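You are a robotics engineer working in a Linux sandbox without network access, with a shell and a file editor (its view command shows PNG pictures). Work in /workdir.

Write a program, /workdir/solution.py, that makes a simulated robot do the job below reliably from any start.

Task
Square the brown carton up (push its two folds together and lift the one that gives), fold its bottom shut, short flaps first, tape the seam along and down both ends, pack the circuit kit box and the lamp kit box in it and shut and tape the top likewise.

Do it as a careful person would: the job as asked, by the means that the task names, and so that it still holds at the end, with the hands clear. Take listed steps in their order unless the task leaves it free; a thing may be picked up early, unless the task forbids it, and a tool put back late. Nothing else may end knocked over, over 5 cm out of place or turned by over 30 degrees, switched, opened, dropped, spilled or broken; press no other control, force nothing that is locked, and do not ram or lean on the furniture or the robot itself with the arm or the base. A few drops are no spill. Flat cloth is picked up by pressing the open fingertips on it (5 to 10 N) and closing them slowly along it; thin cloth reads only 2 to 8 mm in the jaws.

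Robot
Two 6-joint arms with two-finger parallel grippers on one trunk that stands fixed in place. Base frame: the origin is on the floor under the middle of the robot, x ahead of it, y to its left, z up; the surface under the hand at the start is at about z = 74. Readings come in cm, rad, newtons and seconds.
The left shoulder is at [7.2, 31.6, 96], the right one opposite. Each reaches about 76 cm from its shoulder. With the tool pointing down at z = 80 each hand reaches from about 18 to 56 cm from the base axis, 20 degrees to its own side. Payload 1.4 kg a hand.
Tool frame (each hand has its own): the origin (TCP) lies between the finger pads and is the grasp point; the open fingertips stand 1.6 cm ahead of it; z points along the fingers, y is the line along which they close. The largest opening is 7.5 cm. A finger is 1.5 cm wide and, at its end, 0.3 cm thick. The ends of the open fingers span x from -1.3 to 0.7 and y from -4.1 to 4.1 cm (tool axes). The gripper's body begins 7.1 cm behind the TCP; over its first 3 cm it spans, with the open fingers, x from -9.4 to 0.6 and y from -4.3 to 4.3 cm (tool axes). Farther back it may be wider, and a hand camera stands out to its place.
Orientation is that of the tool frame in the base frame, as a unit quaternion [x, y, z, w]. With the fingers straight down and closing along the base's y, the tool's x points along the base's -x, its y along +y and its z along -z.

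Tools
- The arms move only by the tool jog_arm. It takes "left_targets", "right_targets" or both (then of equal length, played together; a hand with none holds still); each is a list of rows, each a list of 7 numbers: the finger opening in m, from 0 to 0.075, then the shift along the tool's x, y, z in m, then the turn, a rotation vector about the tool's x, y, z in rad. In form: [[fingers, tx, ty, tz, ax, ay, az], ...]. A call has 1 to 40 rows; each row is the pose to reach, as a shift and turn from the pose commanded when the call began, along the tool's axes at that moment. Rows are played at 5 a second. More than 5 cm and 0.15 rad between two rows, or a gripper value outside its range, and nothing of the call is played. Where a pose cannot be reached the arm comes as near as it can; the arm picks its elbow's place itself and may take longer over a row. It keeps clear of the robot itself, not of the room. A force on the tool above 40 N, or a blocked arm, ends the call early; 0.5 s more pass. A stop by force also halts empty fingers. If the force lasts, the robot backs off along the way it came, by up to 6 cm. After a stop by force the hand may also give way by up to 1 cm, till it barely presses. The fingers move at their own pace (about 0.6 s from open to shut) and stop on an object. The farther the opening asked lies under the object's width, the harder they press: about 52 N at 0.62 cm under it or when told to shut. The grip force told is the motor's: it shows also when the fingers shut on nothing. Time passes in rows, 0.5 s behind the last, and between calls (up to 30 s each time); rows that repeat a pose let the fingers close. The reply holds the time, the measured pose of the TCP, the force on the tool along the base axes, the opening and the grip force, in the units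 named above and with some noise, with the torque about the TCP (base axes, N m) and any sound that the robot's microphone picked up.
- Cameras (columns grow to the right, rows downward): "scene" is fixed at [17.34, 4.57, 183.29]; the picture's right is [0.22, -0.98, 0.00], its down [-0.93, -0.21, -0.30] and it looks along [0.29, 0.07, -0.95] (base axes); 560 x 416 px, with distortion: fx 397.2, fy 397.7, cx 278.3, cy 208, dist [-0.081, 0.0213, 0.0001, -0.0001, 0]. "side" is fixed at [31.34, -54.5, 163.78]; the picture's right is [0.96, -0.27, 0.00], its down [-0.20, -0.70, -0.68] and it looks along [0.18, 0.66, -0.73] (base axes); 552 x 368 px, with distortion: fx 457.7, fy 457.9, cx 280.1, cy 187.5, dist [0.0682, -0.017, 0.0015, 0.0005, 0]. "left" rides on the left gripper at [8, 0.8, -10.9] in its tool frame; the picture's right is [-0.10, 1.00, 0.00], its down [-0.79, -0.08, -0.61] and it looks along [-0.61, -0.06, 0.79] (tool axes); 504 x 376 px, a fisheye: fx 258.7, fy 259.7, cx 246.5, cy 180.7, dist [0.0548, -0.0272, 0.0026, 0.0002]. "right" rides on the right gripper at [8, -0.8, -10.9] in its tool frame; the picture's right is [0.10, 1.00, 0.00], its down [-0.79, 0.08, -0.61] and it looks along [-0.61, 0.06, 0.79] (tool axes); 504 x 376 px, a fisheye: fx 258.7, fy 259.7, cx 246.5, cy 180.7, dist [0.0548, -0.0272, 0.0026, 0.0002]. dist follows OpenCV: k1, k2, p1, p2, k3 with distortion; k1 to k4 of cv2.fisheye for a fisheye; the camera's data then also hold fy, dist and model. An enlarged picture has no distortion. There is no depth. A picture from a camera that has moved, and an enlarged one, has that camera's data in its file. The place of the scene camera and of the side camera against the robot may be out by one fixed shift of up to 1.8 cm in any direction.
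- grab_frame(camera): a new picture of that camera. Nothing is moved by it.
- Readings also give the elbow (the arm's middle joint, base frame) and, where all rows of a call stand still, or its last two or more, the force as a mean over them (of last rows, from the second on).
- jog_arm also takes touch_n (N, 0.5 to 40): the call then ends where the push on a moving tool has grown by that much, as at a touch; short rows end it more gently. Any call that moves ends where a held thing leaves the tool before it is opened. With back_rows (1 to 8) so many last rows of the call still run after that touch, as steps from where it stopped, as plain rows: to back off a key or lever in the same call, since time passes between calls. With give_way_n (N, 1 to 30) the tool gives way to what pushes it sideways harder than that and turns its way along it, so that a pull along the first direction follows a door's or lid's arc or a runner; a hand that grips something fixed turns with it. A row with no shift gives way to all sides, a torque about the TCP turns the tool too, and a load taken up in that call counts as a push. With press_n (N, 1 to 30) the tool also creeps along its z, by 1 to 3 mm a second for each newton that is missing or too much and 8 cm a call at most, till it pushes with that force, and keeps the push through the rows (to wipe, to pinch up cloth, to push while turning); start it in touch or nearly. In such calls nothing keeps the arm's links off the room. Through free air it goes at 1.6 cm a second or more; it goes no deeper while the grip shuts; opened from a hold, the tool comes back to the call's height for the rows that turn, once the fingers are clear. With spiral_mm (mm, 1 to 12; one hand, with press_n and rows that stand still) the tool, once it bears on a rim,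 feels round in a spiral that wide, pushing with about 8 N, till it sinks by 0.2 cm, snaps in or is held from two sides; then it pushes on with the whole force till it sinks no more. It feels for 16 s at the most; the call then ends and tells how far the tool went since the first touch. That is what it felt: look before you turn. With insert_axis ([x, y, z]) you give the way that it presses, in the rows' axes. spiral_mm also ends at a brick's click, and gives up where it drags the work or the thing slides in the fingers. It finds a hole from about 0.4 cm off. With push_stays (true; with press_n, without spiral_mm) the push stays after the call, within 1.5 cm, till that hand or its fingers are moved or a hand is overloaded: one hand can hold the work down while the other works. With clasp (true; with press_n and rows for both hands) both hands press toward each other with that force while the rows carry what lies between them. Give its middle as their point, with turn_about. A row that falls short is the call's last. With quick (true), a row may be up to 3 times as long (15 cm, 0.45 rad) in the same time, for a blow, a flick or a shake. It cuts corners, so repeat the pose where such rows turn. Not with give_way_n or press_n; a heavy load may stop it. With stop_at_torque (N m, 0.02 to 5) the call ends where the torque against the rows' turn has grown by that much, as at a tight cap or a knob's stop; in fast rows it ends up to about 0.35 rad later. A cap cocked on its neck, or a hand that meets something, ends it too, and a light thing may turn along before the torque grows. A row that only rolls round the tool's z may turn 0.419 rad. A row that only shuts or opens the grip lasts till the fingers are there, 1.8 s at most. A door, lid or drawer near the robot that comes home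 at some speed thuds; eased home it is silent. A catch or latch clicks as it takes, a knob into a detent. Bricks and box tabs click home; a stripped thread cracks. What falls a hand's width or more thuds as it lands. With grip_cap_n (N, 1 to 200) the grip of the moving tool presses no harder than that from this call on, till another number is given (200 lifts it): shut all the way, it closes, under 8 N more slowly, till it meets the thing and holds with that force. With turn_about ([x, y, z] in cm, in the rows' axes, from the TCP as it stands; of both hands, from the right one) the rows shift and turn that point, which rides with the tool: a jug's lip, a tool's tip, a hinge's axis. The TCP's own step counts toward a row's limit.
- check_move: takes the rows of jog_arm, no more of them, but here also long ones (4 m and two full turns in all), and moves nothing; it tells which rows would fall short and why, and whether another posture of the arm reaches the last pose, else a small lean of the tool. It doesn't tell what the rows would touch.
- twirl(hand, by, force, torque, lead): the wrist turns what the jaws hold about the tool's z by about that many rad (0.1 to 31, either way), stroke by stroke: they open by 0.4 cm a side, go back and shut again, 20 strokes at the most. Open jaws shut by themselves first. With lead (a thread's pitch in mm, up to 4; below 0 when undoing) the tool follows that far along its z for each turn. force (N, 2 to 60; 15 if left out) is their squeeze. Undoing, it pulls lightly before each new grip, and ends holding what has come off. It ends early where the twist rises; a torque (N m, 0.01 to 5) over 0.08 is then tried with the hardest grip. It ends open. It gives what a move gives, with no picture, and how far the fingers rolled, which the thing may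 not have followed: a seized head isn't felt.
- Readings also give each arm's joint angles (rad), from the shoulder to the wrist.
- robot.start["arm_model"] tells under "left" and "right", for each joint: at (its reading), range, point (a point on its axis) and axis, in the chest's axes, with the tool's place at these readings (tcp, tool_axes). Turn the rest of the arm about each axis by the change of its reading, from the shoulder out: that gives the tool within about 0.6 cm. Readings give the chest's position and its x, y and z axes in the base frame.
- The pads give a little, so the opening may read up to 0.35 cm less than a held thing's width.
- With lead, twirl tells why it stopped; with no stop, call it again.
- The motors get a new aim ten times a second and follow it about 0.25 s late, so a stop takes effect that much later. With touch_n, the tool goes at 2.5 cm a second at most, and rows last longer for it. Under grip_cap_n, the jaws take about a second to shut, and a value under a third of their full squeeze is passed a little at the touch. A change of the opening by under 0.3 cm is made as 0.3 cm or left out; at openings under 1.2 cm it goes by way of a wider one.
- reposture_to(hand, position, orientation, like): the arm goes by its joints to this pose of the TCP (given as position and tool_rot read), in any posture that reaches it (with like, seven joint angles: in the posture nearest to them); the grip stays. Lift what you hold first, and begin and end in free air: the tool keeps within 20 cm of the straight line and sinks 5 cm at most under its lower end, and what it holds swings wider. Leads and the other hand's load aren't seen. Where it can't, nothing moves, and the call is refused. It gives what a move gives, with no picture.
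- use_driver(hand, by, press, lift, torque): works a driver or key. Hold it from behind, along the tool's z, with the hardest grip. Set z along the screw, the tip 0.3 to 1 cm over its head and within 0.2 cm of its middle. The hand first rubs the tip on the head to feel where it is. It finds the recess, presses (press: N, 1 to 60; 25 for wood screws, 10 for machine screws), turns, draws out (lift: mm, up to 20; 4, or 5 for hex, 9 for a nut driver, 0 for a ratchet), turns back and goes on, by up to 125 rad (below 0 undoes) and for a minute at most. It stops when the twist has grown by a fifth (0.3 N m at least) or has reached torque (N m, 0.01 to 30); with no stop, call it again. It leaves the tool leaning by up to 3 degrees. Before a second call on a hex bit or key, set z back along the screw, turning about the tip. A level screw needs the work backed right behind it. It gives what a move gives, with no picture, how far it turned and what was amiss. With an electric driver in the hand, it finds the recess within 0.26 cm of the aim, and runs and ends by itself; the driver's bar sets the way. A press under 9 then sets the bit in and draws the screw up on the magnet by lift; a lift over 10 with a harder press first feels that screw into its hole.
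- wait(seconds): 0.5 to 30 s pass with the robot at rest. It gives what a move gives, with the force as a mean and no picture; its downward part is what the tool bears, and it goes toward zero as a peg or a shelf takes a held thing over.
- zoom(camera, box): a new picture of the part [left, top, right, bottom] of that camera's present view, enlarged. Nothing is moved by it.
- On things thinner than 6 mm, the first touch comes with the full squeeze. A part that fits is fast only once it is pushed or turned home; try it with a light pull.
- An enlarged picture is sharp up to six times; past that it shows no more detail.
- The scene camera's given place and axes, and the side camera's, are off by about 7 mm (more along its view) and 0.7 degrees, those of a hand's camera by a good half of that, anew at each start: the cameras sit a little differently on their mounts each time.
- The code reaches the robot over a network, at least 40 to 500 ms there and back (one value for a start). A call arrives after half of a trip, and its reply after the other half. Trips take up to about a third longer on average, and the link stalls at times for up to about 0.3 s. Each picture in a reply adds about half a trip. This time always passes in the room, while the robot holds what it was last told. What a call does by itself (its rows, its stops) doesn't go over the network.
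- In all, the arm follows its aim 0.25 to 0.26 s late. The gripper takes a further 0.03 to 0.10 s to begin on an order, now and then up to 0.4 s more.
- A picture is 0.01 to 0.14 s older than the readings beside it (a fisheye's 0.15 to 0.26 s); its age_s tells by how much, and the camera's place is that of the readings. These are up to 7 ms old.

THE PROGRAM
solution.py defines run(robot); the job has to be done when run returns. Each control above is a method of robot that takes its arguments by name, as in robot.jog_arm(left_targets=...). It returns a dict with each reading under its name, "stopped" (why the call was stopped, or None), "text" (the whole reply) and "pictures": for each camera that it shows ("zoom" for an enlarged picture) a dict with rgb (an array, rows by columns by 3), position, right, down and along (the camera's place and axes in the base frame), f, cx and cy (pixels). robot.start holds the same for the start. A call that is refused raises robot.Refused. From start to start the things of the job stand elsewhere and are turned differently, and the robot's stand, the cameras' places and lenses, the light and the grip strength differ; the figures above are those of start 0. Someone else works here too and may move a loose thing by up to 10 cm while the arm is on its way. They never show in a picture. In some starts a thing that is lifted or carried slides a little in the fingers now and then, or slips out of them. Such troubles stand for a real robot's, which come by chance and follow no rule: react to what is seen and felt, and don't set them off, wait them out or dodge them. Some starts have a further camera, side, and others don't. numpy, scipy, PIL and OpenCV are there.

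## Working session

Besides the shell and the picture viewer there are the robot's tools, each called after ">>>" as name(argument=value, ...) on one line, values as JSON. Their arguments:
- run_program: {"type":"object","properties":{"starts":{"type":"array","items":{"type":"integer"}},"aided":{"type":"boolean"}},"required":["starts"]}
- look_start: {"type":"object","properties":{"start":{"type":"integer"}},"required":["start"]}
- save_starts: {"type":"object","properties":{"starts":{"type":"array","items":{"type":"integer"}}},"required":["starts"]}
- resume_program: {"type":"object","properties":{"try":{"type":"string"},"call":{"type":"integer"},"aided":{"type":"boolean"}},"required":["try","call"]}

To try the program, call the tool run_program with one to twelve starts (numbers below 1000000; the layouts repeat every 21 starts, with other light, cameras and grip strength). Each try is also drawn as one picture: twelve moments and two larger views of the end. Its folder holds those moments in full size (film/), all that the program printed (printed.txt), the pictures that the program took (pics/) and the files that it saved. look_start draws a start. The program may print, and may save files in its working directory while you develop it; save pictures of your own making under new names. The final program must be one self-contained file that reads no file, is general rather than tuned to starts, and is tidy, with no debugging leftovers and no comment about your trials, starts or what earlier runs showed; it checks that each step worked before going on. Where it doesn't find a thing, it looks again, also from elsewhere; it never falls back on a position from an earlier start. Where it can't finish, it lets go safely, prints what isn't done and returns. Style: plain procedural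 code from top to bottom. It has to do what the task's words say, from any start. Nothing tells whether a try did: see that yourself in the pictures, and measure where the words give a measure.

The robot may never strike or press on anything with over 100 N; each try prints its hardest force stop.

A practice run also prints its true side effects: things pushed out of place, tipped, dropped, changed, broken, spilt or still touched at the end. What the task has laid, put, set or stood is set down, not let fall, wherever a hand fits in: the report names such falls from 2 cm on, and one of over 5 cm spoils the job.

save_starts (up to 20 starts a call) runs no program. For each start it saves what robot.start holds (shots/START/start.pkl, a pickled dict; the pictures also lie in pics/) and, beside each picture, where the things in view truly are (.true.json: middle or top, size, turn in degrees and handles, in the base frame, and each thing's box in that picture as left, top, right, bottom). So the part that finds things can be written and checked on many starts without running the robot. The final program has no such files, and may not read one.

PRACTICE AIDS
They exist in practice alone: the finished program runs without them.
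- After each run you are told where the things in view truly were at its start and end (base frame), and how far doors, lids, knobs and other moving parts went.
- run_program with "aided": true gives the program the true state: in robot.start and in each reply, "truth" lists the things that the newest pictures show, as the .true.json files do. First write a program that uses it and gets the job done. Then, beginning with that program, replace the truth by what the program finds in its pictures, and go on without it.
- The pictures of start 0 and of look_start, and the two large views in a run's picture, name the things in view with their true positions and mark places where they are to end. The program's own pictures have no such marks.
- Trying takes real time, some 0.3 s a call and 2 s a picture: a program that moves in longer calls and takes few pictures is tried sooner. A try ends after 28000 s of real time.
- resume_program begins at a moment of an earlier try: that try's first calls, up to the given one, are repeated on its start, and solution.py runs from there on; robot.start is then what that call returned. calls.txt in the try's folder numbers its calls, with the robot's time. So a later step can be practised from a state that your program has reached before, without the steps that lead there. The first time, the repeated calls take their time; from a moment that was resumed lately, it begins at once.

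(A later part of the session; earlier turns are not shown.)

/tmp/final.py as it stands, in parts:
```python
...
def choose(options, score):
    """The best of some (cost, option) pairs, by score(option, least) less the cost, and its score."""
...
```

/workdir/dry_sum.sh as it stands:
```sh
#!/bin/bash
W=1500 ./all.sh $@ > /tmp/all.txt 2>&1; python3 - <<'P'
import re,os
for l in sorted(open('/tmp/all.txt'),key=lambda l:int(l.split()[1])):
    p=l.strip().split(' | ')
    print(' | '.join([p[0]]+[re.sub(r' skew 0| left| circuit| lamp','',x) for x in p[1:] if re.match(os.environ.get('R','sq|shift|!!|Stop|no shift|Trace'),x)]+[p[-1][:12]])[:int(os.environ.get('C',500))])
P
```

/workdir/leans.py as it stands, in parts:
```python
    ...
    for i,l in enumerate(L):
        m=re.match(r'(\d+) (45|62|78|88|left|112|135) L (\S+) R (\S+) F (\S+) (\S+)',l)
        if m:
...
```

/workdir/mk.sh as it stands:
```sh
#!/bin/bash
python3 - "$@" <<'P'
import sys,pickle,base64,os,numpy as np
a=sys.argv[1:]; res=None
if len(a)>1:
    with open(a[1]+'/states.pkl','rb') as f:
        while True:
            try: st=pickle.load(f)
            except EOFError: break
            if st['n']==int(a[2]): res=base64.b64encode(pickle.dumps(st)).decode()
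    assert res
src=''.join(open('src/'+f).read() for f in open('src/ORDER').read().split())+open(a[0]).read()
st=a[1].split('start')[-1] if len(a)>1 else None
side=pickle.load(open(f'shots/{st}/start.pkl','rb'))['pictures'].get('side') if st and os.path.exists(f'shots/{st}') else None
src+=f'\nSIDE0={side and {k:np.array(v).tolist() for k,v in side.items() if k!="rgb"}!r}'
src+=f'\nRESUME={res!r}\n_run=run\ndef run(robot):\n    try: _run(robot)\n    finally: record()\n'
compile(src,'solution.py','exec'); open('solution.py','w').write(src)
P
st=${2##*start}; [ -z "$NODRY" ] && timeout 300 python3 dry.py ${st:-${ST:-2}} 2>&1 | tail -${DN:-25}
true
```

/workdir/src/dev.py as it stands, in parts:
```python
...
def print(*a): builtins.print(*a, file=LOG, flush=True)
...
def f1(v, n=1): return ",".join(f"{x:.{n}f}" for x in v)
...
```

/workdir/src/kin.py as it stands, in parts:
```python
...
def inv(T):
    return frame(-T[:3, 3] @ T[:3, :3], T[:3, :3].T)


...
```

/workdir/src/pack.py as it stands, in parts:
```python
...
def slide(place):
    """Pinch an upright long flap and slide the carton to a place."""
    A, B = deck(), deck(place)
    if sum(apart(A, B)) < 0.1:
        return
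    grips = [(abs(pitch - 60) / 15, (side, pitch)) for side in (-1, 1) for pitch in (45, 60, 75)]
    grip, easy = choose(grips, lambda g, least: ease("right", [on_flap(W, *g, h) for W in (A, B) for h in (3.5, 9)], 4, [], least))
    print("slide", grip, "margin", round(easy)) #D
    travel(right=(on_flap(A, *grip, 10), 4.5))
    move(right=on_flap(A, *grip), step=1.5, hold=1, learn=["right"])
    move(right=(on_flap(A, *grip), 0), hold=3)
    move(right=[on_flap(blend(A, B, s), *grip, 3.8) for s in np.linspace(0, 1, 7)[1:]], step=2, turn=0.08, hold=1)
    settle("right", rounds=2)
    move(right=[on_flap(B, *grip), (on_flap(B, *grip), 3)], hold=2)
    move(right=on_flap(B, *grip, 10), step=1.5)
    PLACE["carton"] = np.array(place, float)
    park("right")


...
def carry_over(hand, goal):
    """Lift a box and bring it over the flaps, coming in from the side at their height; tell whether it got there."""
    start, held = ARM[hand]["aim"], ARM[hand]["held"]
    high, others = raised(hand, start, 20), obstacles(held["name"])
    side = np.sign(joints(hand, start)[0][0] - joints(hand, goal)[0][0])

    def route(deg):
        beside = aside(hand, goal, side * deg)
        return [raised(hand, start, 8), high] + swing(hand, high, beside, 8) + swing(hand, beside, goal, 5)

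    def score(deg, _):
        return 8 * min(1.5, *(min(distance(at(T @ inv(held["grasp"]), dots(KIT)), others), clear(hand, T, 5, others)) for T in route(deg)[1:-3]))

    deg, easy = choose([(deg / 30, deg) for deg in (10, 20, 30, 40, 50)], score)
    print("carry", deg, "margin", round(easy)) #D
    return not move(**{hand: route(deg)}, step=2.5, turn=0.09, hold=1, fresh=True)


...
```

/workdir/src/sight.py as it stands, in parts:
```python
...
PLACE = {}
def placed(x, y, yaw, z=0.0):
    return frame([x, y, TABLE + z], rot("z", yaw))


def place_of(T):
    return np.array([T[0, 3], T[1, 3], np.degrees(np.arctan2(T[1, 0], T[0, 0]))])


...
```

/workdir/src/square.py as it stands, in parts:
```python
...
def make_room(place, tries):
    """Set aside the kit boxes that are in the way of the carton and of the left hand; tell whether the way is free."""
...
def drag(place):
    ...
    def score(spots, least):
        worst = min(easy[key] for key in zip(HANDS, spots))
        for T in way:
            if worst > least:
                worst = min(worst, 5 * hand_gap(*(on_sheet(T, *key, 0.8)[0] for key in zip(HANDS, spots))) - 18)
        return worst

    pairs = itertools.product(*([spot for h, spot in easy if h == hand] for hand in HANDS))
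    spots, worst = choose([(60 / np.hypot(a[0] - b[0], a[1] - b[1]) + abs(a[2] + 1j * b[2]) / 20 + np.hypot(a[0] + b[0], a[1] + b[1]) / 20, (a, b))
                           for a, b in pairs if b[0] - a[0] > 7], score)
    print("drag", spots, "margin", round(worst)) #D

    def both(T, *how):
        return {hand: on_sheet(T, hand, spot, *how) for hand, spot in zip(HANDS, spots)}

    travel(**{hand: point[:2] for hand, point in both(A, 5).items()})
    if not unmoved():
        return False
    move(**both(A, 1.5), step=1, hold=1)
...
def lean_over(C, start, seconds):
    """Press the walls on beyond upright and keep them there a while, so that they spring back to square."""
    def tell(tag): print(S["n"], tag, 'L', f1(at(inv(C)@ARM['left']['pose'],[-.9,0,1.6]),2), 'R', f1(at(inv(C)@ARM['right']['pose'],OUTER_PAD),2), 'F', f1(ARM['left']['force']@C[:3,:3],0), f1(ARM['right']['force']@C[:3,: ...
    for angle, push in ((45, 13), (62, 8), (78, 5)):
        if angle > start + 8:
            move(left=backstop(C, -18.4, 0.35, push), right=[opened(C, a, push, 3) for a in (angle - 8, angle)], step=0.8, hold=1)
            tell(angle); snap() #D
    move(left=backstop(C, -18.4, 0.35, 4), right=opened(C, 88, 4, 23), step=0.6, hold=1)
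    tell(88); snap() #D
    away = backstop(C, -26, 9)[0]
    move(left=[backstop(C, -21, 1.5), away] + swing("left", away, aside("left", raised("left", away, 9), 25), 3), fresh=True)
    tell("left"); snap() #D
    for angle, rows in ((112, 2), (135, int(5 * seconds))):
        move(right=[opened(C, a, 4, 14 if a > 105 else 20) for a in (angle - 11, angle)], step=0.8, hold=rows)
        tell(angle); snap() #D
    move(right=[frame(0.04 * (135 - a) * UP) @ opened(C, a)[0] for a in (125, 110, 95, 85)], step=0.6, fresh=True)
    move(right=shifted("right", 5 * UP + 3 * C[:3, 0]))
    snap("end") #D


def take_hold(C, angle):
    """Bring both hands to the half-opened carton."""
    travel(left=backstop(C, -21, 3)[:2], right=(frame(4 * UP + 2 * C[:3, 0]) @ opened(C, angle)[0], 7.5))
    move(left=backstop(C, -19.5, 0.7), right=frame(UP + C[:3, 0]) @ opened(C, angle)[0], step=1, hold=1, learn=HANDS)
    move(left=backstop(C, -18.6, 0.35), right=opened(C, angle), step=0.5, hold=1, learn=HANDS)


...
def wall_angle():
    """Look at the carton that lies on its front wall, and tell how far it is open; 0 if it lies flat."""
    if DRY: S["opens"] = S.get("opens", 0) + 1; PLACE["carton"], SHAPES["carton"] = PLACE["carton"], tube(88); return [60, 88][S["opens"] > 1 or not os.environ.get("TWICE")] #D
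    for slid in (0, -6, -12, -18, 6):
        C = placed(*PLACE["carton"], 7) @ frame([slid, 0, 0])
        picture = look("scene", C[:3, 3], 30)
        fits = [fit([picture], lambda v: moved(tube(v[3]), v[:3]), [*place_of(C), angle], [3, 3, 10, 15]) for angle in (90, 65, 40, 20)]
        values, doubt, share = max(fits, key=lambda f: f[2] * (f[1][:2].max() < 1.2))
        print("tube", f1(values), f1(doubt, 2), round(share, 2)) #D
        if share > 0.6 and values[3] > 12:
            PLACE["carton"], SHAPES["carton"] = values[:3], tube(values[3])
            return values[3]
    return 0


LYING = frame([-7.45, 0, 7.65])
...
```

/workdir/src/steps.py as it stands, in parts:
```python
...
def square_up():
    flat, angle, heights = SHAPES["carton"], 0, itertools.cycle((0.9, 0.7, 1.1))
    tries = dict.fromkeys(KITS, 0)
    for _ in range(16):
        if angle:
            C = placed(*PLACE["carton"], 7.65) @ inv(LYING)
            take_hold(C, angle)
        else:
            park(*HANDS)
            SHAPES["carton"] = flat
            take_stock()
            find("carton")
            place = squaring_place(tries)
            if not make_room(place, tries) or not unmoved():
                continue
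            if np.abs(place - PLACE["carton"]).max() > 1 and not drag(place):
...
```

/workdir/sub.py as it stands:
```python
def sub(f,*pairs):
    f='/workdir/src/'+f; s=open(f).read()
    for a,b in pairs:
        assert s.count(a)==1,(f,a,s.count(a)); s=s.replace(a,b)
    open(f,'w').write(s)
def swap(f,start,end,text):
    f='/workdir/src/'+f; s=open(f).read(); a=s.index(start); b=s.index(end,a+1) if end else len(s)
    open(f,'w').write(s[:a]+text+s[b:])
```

```bash
cd /workdir && python3 - <<'E'
exec(open('sub.py').read())
sub('square.py',('for angle, push in ((45, 13), (62, 8), (78, 5)):\n        if angle > start + 8:','for angle, push in ((45, 13), (62, 8), (78, 5), (89, 5)):\n        if angle > start + 8:'),
('''        values, doubt, share = max(fits, key=lambda f: f[2] * (f[1][:2].max() < 1.2))
        print("tube", f1(values), f1(doubt, 2), round(share, 2)) #D''','''        values, _, share = max(fits, key=lambda f: f[2] * (f[1][:2].max() < 1.2))
        print("tube", f1(values), f1(_, 2), round(share, 2)) #D'''),
('''    spots, worst = choose([(60''','''    spots, _ = choose([(60'''),
('''                           for a, b in pairs if b[0] - a[0] > 7], score)
    print("drag", spots, "margin", round(worst)) #D''','''                       for a, b in pairs if b[0] - a[0] > 7], score)
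    print("drag", spots, "margin", round(_)) #D'''))
sub('pack.py',('grip, easy = choose(grips','grip, _ = choose(grips'),('print("slide", grip, "margin", round(easy))','print("slide", grip, "margin", round(_))'),
('deg, easy = choose([(deg / 30','deg, _ = choose([(deg / 30'),('print("carry", deg, "margin", round(easy))','print("carry", deg, "margin", round(_))'))
sub('steps.py',('''            C = placed(*PLACE["carton"], 7.65) @ inv(LYING)
            take_hold(C, angle)''','''            C = placed(*PLACE["carton"], 7.65) @ inv(LYING)
            make_room(place_of(C), tries)
            take_hold(C, angle)'''))
E
sed -i 's/(45|62|78|88|left|112|135)/(45|62|78|89|88|left|112|135)/; s/for k in (.62.,.78.,.88.,.left.,.112.) if/for k in ("78","89","88","left","112") if/' leans.py
grep -n '"mount"\|mount=' src/*.py; cat src/motion.py
```

```text
src/kin.py:132:ARM = {hand: {"zero": np.zeros(6), "stand": np.eye(4), "mount": np.eye(4), "load": (0.0, np.zeros(3))} for hand in HANDS}

# ---------------------------------------------------------------- moving

STATE = {}
NO_PUSH = (np.zeros(3), np.array([0.0, 0.0, 1.6]))


class Stuck(Exception):
    """A step could not be done."""


class Dropped(Stuck):
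    """A thing has left the hand that carried it."""


def note(reply):
    """Keep the readings of a reply."""
    STATE["heard"] = STATE.get("heard", "") + str(reply.get("heard") or "")
    for hand, arm in ARM.items():
        if hand + "_position" in reply:
            arm["read"] = frame(reply[hand + "_position"], Rotation.from_quat(reply[hand + "_tool_rot"]).as_matrix())
            arm["q"] = joints(hand, arm["read"])[0]
            arm["pose"] = true_pose(hand, arm["q"])
            arm["force"] = np.array(reply[hand + "_force"])
            arm["gap"] = reply[hand + "_finger_gap"]
            arm["posture"] = list(reply[hand + "_joint angles"])
    return reply


def call(name, **arguments):
    return note(getattr(STATE["robot"], name)(**arguments))


def adopt(hand, sent):
    """Take a pose, as the controller reads it, for the commanded one."""
    ARM[hand].update(sent=sent, aim=true_pose(hand, joints(hand, sent)[0]), trim=np.zeros(6), lead=np.zeros(6), push=NO_PUSH)


def resync(hand):
    """Give the controller the last pose again as an absolute one, so that what it was told is known exactly."""
    arm = ARM[hand]
    print("resync", hand, f1(miss(hand))) #D
    arm["lost"] = True
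    with contextlib.suppress(STATE["robot"].Refused):
        call("reposture_to", hand=hand, position=arm["sent"][:3, 3].tolist(), like=arm["posture"],
             orientation=Rotation.from_matrix(arm["sent"][:3, :3]).as_quat().tolist())
        arm["lost"] = False
    if arm["lost"]: print("!! resync refused") #D


def lead(hand, T, force, spot):
    """How far each soft joint has to be told beyond its place to bear its load and to exert a force with a spot of the tool;
    never so far that the controller takes the arm for blocked."""
    P, A, _ = chain(hand, joints(hand, T)[0])
    weight, centre = ARM[hand]["load"]
    bend = (torques(P, A, force, at(T, spot)) + torques(P, A, weight * UP, at(T, centre))) / STIFF
    return bend / max(1, np.abs(bend).max() / 0.305)


def lag(hand):
    """How far each joint is from where the aim needs it, leaving out the direction in which the tool pushes."""
    arm = ARM[hand]
    force, spot = arm["push"]
    along = force / max(np.linalg.norm(force), 1e-9)
    short = along * (along @ (at(arm["pose"], spot) - at(arm["aim"], spot)))
    return reading_for(hand, frame(short) @ arm["aim"])[0] - arm["q"]


def move(left=None, right=None, step=3.0, turn=0.12, hold=0, fresh=False, learn=(), **options):
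    """Move one hand or both through waypoints; tell why the move was stopped, if it was.

    A waypoint is a pose, (pose, opening), (pose, opening, force) or (pose, opening, force, spot of the tool that exerts
    it); an opening of None stays as it is. The hands reach their n-th waypoints together, slowly where one comes close
    to the robot's beam. The hands named in learn add their present lag to a trim of their joints, which lasts until a
    move is fresh.
    """
    ways = {hand: way if isinstance(way, list) else [way] for hand, way in zip(HANDS, (left, right)) if way is not None}
    count = max(map(len, ways.values()))
    knots = {}
    for hand, way in ways.items():
        arm = ARM[hand]
        trim = np.clip(arm["trim"] + lag(hand), -0.2, 0.2) if hand in learn else arm["trim"]
        knots[hand] = [{key: arm[key] for key in ("aim", "grip", "lead", "trim")}]
        for i, point in enumerate(way + way[-1:] * (count - len(way))):
            point = point if isinstance(point, tuple) else (point,)
            pose, grip, force, spot = point + (None, *NO_PUSH)[len(point) - 1:]
            knots[hand].append({"aim": pose, "grip": knots[hand][-1]["grip"] if grip is None else grip, "push": (force, spot),
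                                "lead": lead(hand, pose, force, spot), "trim": trim * (1 - fresh * (i + 1) / count)})
    path = {hand: [] for hand in knots}
    for i in range(count):
        parts = 1
        for hand, k in knots.items():
            a, b = k[i:i + 2]
            far, angle = apart(a["aim"], b["aim"])
            more = np.abs(a["lead"] + a["trim"] - b["lead"] - b["trim"]) @ [50, 50, 40, 25, 18, 5]
            safe = max(0.5, 1.2 * min(from_beam(hand, blend(a["aim"], b["aim"], s)) for s in (0, 0.5, 1)) - 1)
            parts = max(parts, int(np.ceil(max((far + more / 3) / step, (angle + more / 25) / turn, (far + 6 * angle) / safe))))
        for hand, k in knots.items():
            for s in np.arange(1, parts + 1) / parts:
                row = {key: k[i][key] + s * (k[i + 1][key] - k[i][key]) for key in ("grip", "lead", "trim")}
                row.update(aim=blend(k[i]["aim"], k[i + 1]["aim"], s), push=k[i + 1]["push"])
                row["sent"] = chain(hand, np.clip(reading_for(hand, row["aim"])[0] + row["lead"] + row["trim"], LOW, HIGH))[2]
                path[hand].append(row)
    for rows in path.values():
        rows += rows[-1:] * hold
    return play(path, options)


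def check_loads(stopped):
    for hand, arm in ARM.items():
        if arm.get("held") and (arm["gap"] < 1 or f"({hand} hand): the held thing left" in stopped):
            name = arm["held"]["name"]
            arm.update(held=None, load=(0.0, np.zeros(3)))
            raise Dropped(f"the {name} slipped out of the fingers")


def short_rows(path):
    """The same path, with more rows wherever a step is too long for the controller."""
    fine, last = {hand: [] for hand in path}, {hand: ARM[hand] for hand in path}
    for rows in (dict(zip(path, rows)) for rows in zip(*path.values())):
        parts = 1 + int(np.max([np.divide(apart(last[hand]["sent"], row["sent"]), (4.9, 0.148)) for hand, row in rows.items()]))
        for hand, row in rows.items():
            fine[hand] += [{**row, "sent": blend(last[hand]["sent"], row["sent"], s / parts)} for s in range(1, parts + 1)]
        last = rows
    return fine


def play(path, options):
    """Send the rows of a path, in as many calls as it takes. A hand that cannot reach a row stays at the one before.
    A stretched arm reckons its own friction as a great force, so its first stop by force is not believed."""
    goals, patient = {hand: rows[-1]["aim"] for hand, rows in path.items()}, True
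    while any(path.values()):
        path = short_rows(path)
        done, targets = min(40, *map(len, path.values())), {}
        for hand, rows in path.items():
            steps = [(row["grip"], inv(ARM[hand]["sent"]) @ row["sent"]) for row in rows[:done]]
            targets[hand + "_targets"] = [[float(np.clip(grip, 0, 7.5)) / 100, *(D[:3, 3] / 100).tolist(), *turn_of(D).tolist()] for grip, D in steps]
        reply = call("jog_arm", **targets, **options)
        stopped = reply["stopped"] or ""
        short = dict(re.findall(r"(left|right) hand out of reach.*?row (\d+)", reply["text"]))
        done = min([done, *map(int, re.findall(r"row (\d+)", stopped)[:1] or short.values())])
        for hand in short: print(f"[{S['n']}] SHORT", hand, done, "of", len(path[hand]), re.search(hand + " hand out of reach.*", reply["text"]).group(0)[55:200]) #D
        for hand, rows in path.items():
            arm = ARM[hand]
            if stopped:
                adopt(hand, arm["read"])
            elif hand in short:
                arm.update(rows[done - 2] if done > 1 else {})
                rows[done:] = [{**{key: arm[key] for key in row}, "grip": row["grip"]} for row in rows[done:]]
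            else:
                arm.update(rows[done - 1])
            arm["grip"] = rows[done - 1]["grip"]
            if stopped or short:
                resync(hand)
        check_loads(stopped)
        if patient and any(f"({hand} hand): the force on the tool" in stopped and ARM[hand]["q"][2] < 0.65 for hand in path):
            patient, done = False, done - 1
        elif stopped and "held thing left" not in stopped:
            return stopped
        path = {hand: rows[done:] for hand, rows in path.items()}
    return "out of reach" if any(np.dot(apart(ARM[hand]["aim"], goal), [1, 6]) > 1.5 for hand, goal in goals.items()) else None


def miss(hand):
    """How far the tool is from its aim."""
    return ARM[hand]["pose"][:3, 3] - ARM[hand]["aim"][:3, 3]


def settle(*hands, rounds=3, within=0.15):
    """Trim the joints until the tools are at their aims."""
    for _ in range(rounds):
        ways = {}
        for hand in hands:
            arm = ARM[hand]
            if np.dot(apart(arm["pose"], true_pose(hand, arm["q"] + lag(hand))), [1, 6]) > within:
                ways[hand] = (arm["aim"], None, *arm["push"])
        if not ways or move(**ways, step=1.0, hold=1, learn=hands):
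            break


def shifted(hand, by):
    return frame(by) @ ARM[hand]["aim"]
```

```bash
cd /workdir && sed -i 's/, "mount": np.eye(4), "load"/, "load"/' src/kin.py && NODRY=1 ./mk.sh none.py && TWICE=1 R='Stopped|Trace|Error|!!' ./dry_sum.sh 17 4 2>&1 | tail; python3 final.py /tmp/final.py; wc /tmp/final.py
```

```text
== 4 sq 47,-7,-116 -> 46,-8,-114 m10 | ok 288
== 17 sq 48,-9,-110 -> 48,-9,-110 m8 | ok 291
unused: []
UNDEFINED top hand
UNDEFINED top camera
UNDEFINED top corner
UNDEFINED top way
unused local swing a
unused local swing b
unused local balls gap
unused local balls finger
unused local short_rows last
unused local short_rows row
unused local drum x
unused local drum y
unused local drum low
unused local drum high
unused local drum half
unused local moved place
unused local search pictures
unused local fit now
unused local obstacles but
unused local distance points
unused local find view
unused local kit_way place
unused local lambda g
unused local shift_kit height
unused local backstop_poses C
unused local genexpr hand
unused local both T
unused local both how
unused local tube depth
unused local wall_angle picture
unused local stand_up A
unused local lambda place
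unused local see_flaps picture
unused local fold_short angles
unused local swing_round A
unused local taking_ease grasp
unused local tape_seen card
unused local colours offsets
unused local colours s
unused local colours h
unused local clasp W
unused local clasp s
unused local clasp height
unused local clasp roll
unused local clasp out
unused local clasp force
unused local together stations
unused local lambda g
unused local way_in C
unused local way_in hand
unused local way_in pitch
unused local packing_ease C
unused local packing_ease pitch
unused local score flip
unused local seen_inside colour
unused local pack C
unused local standing_room place
unused local lambda place
unused local lambda least
duplicates: []
prints: ['print(f"Stopped: {trouble}. Not done: {\', \'.join(name for name, _ in steps)}.")']
lines 2006 longest 181
 2006 12444 92491 /tmp/final.py
```

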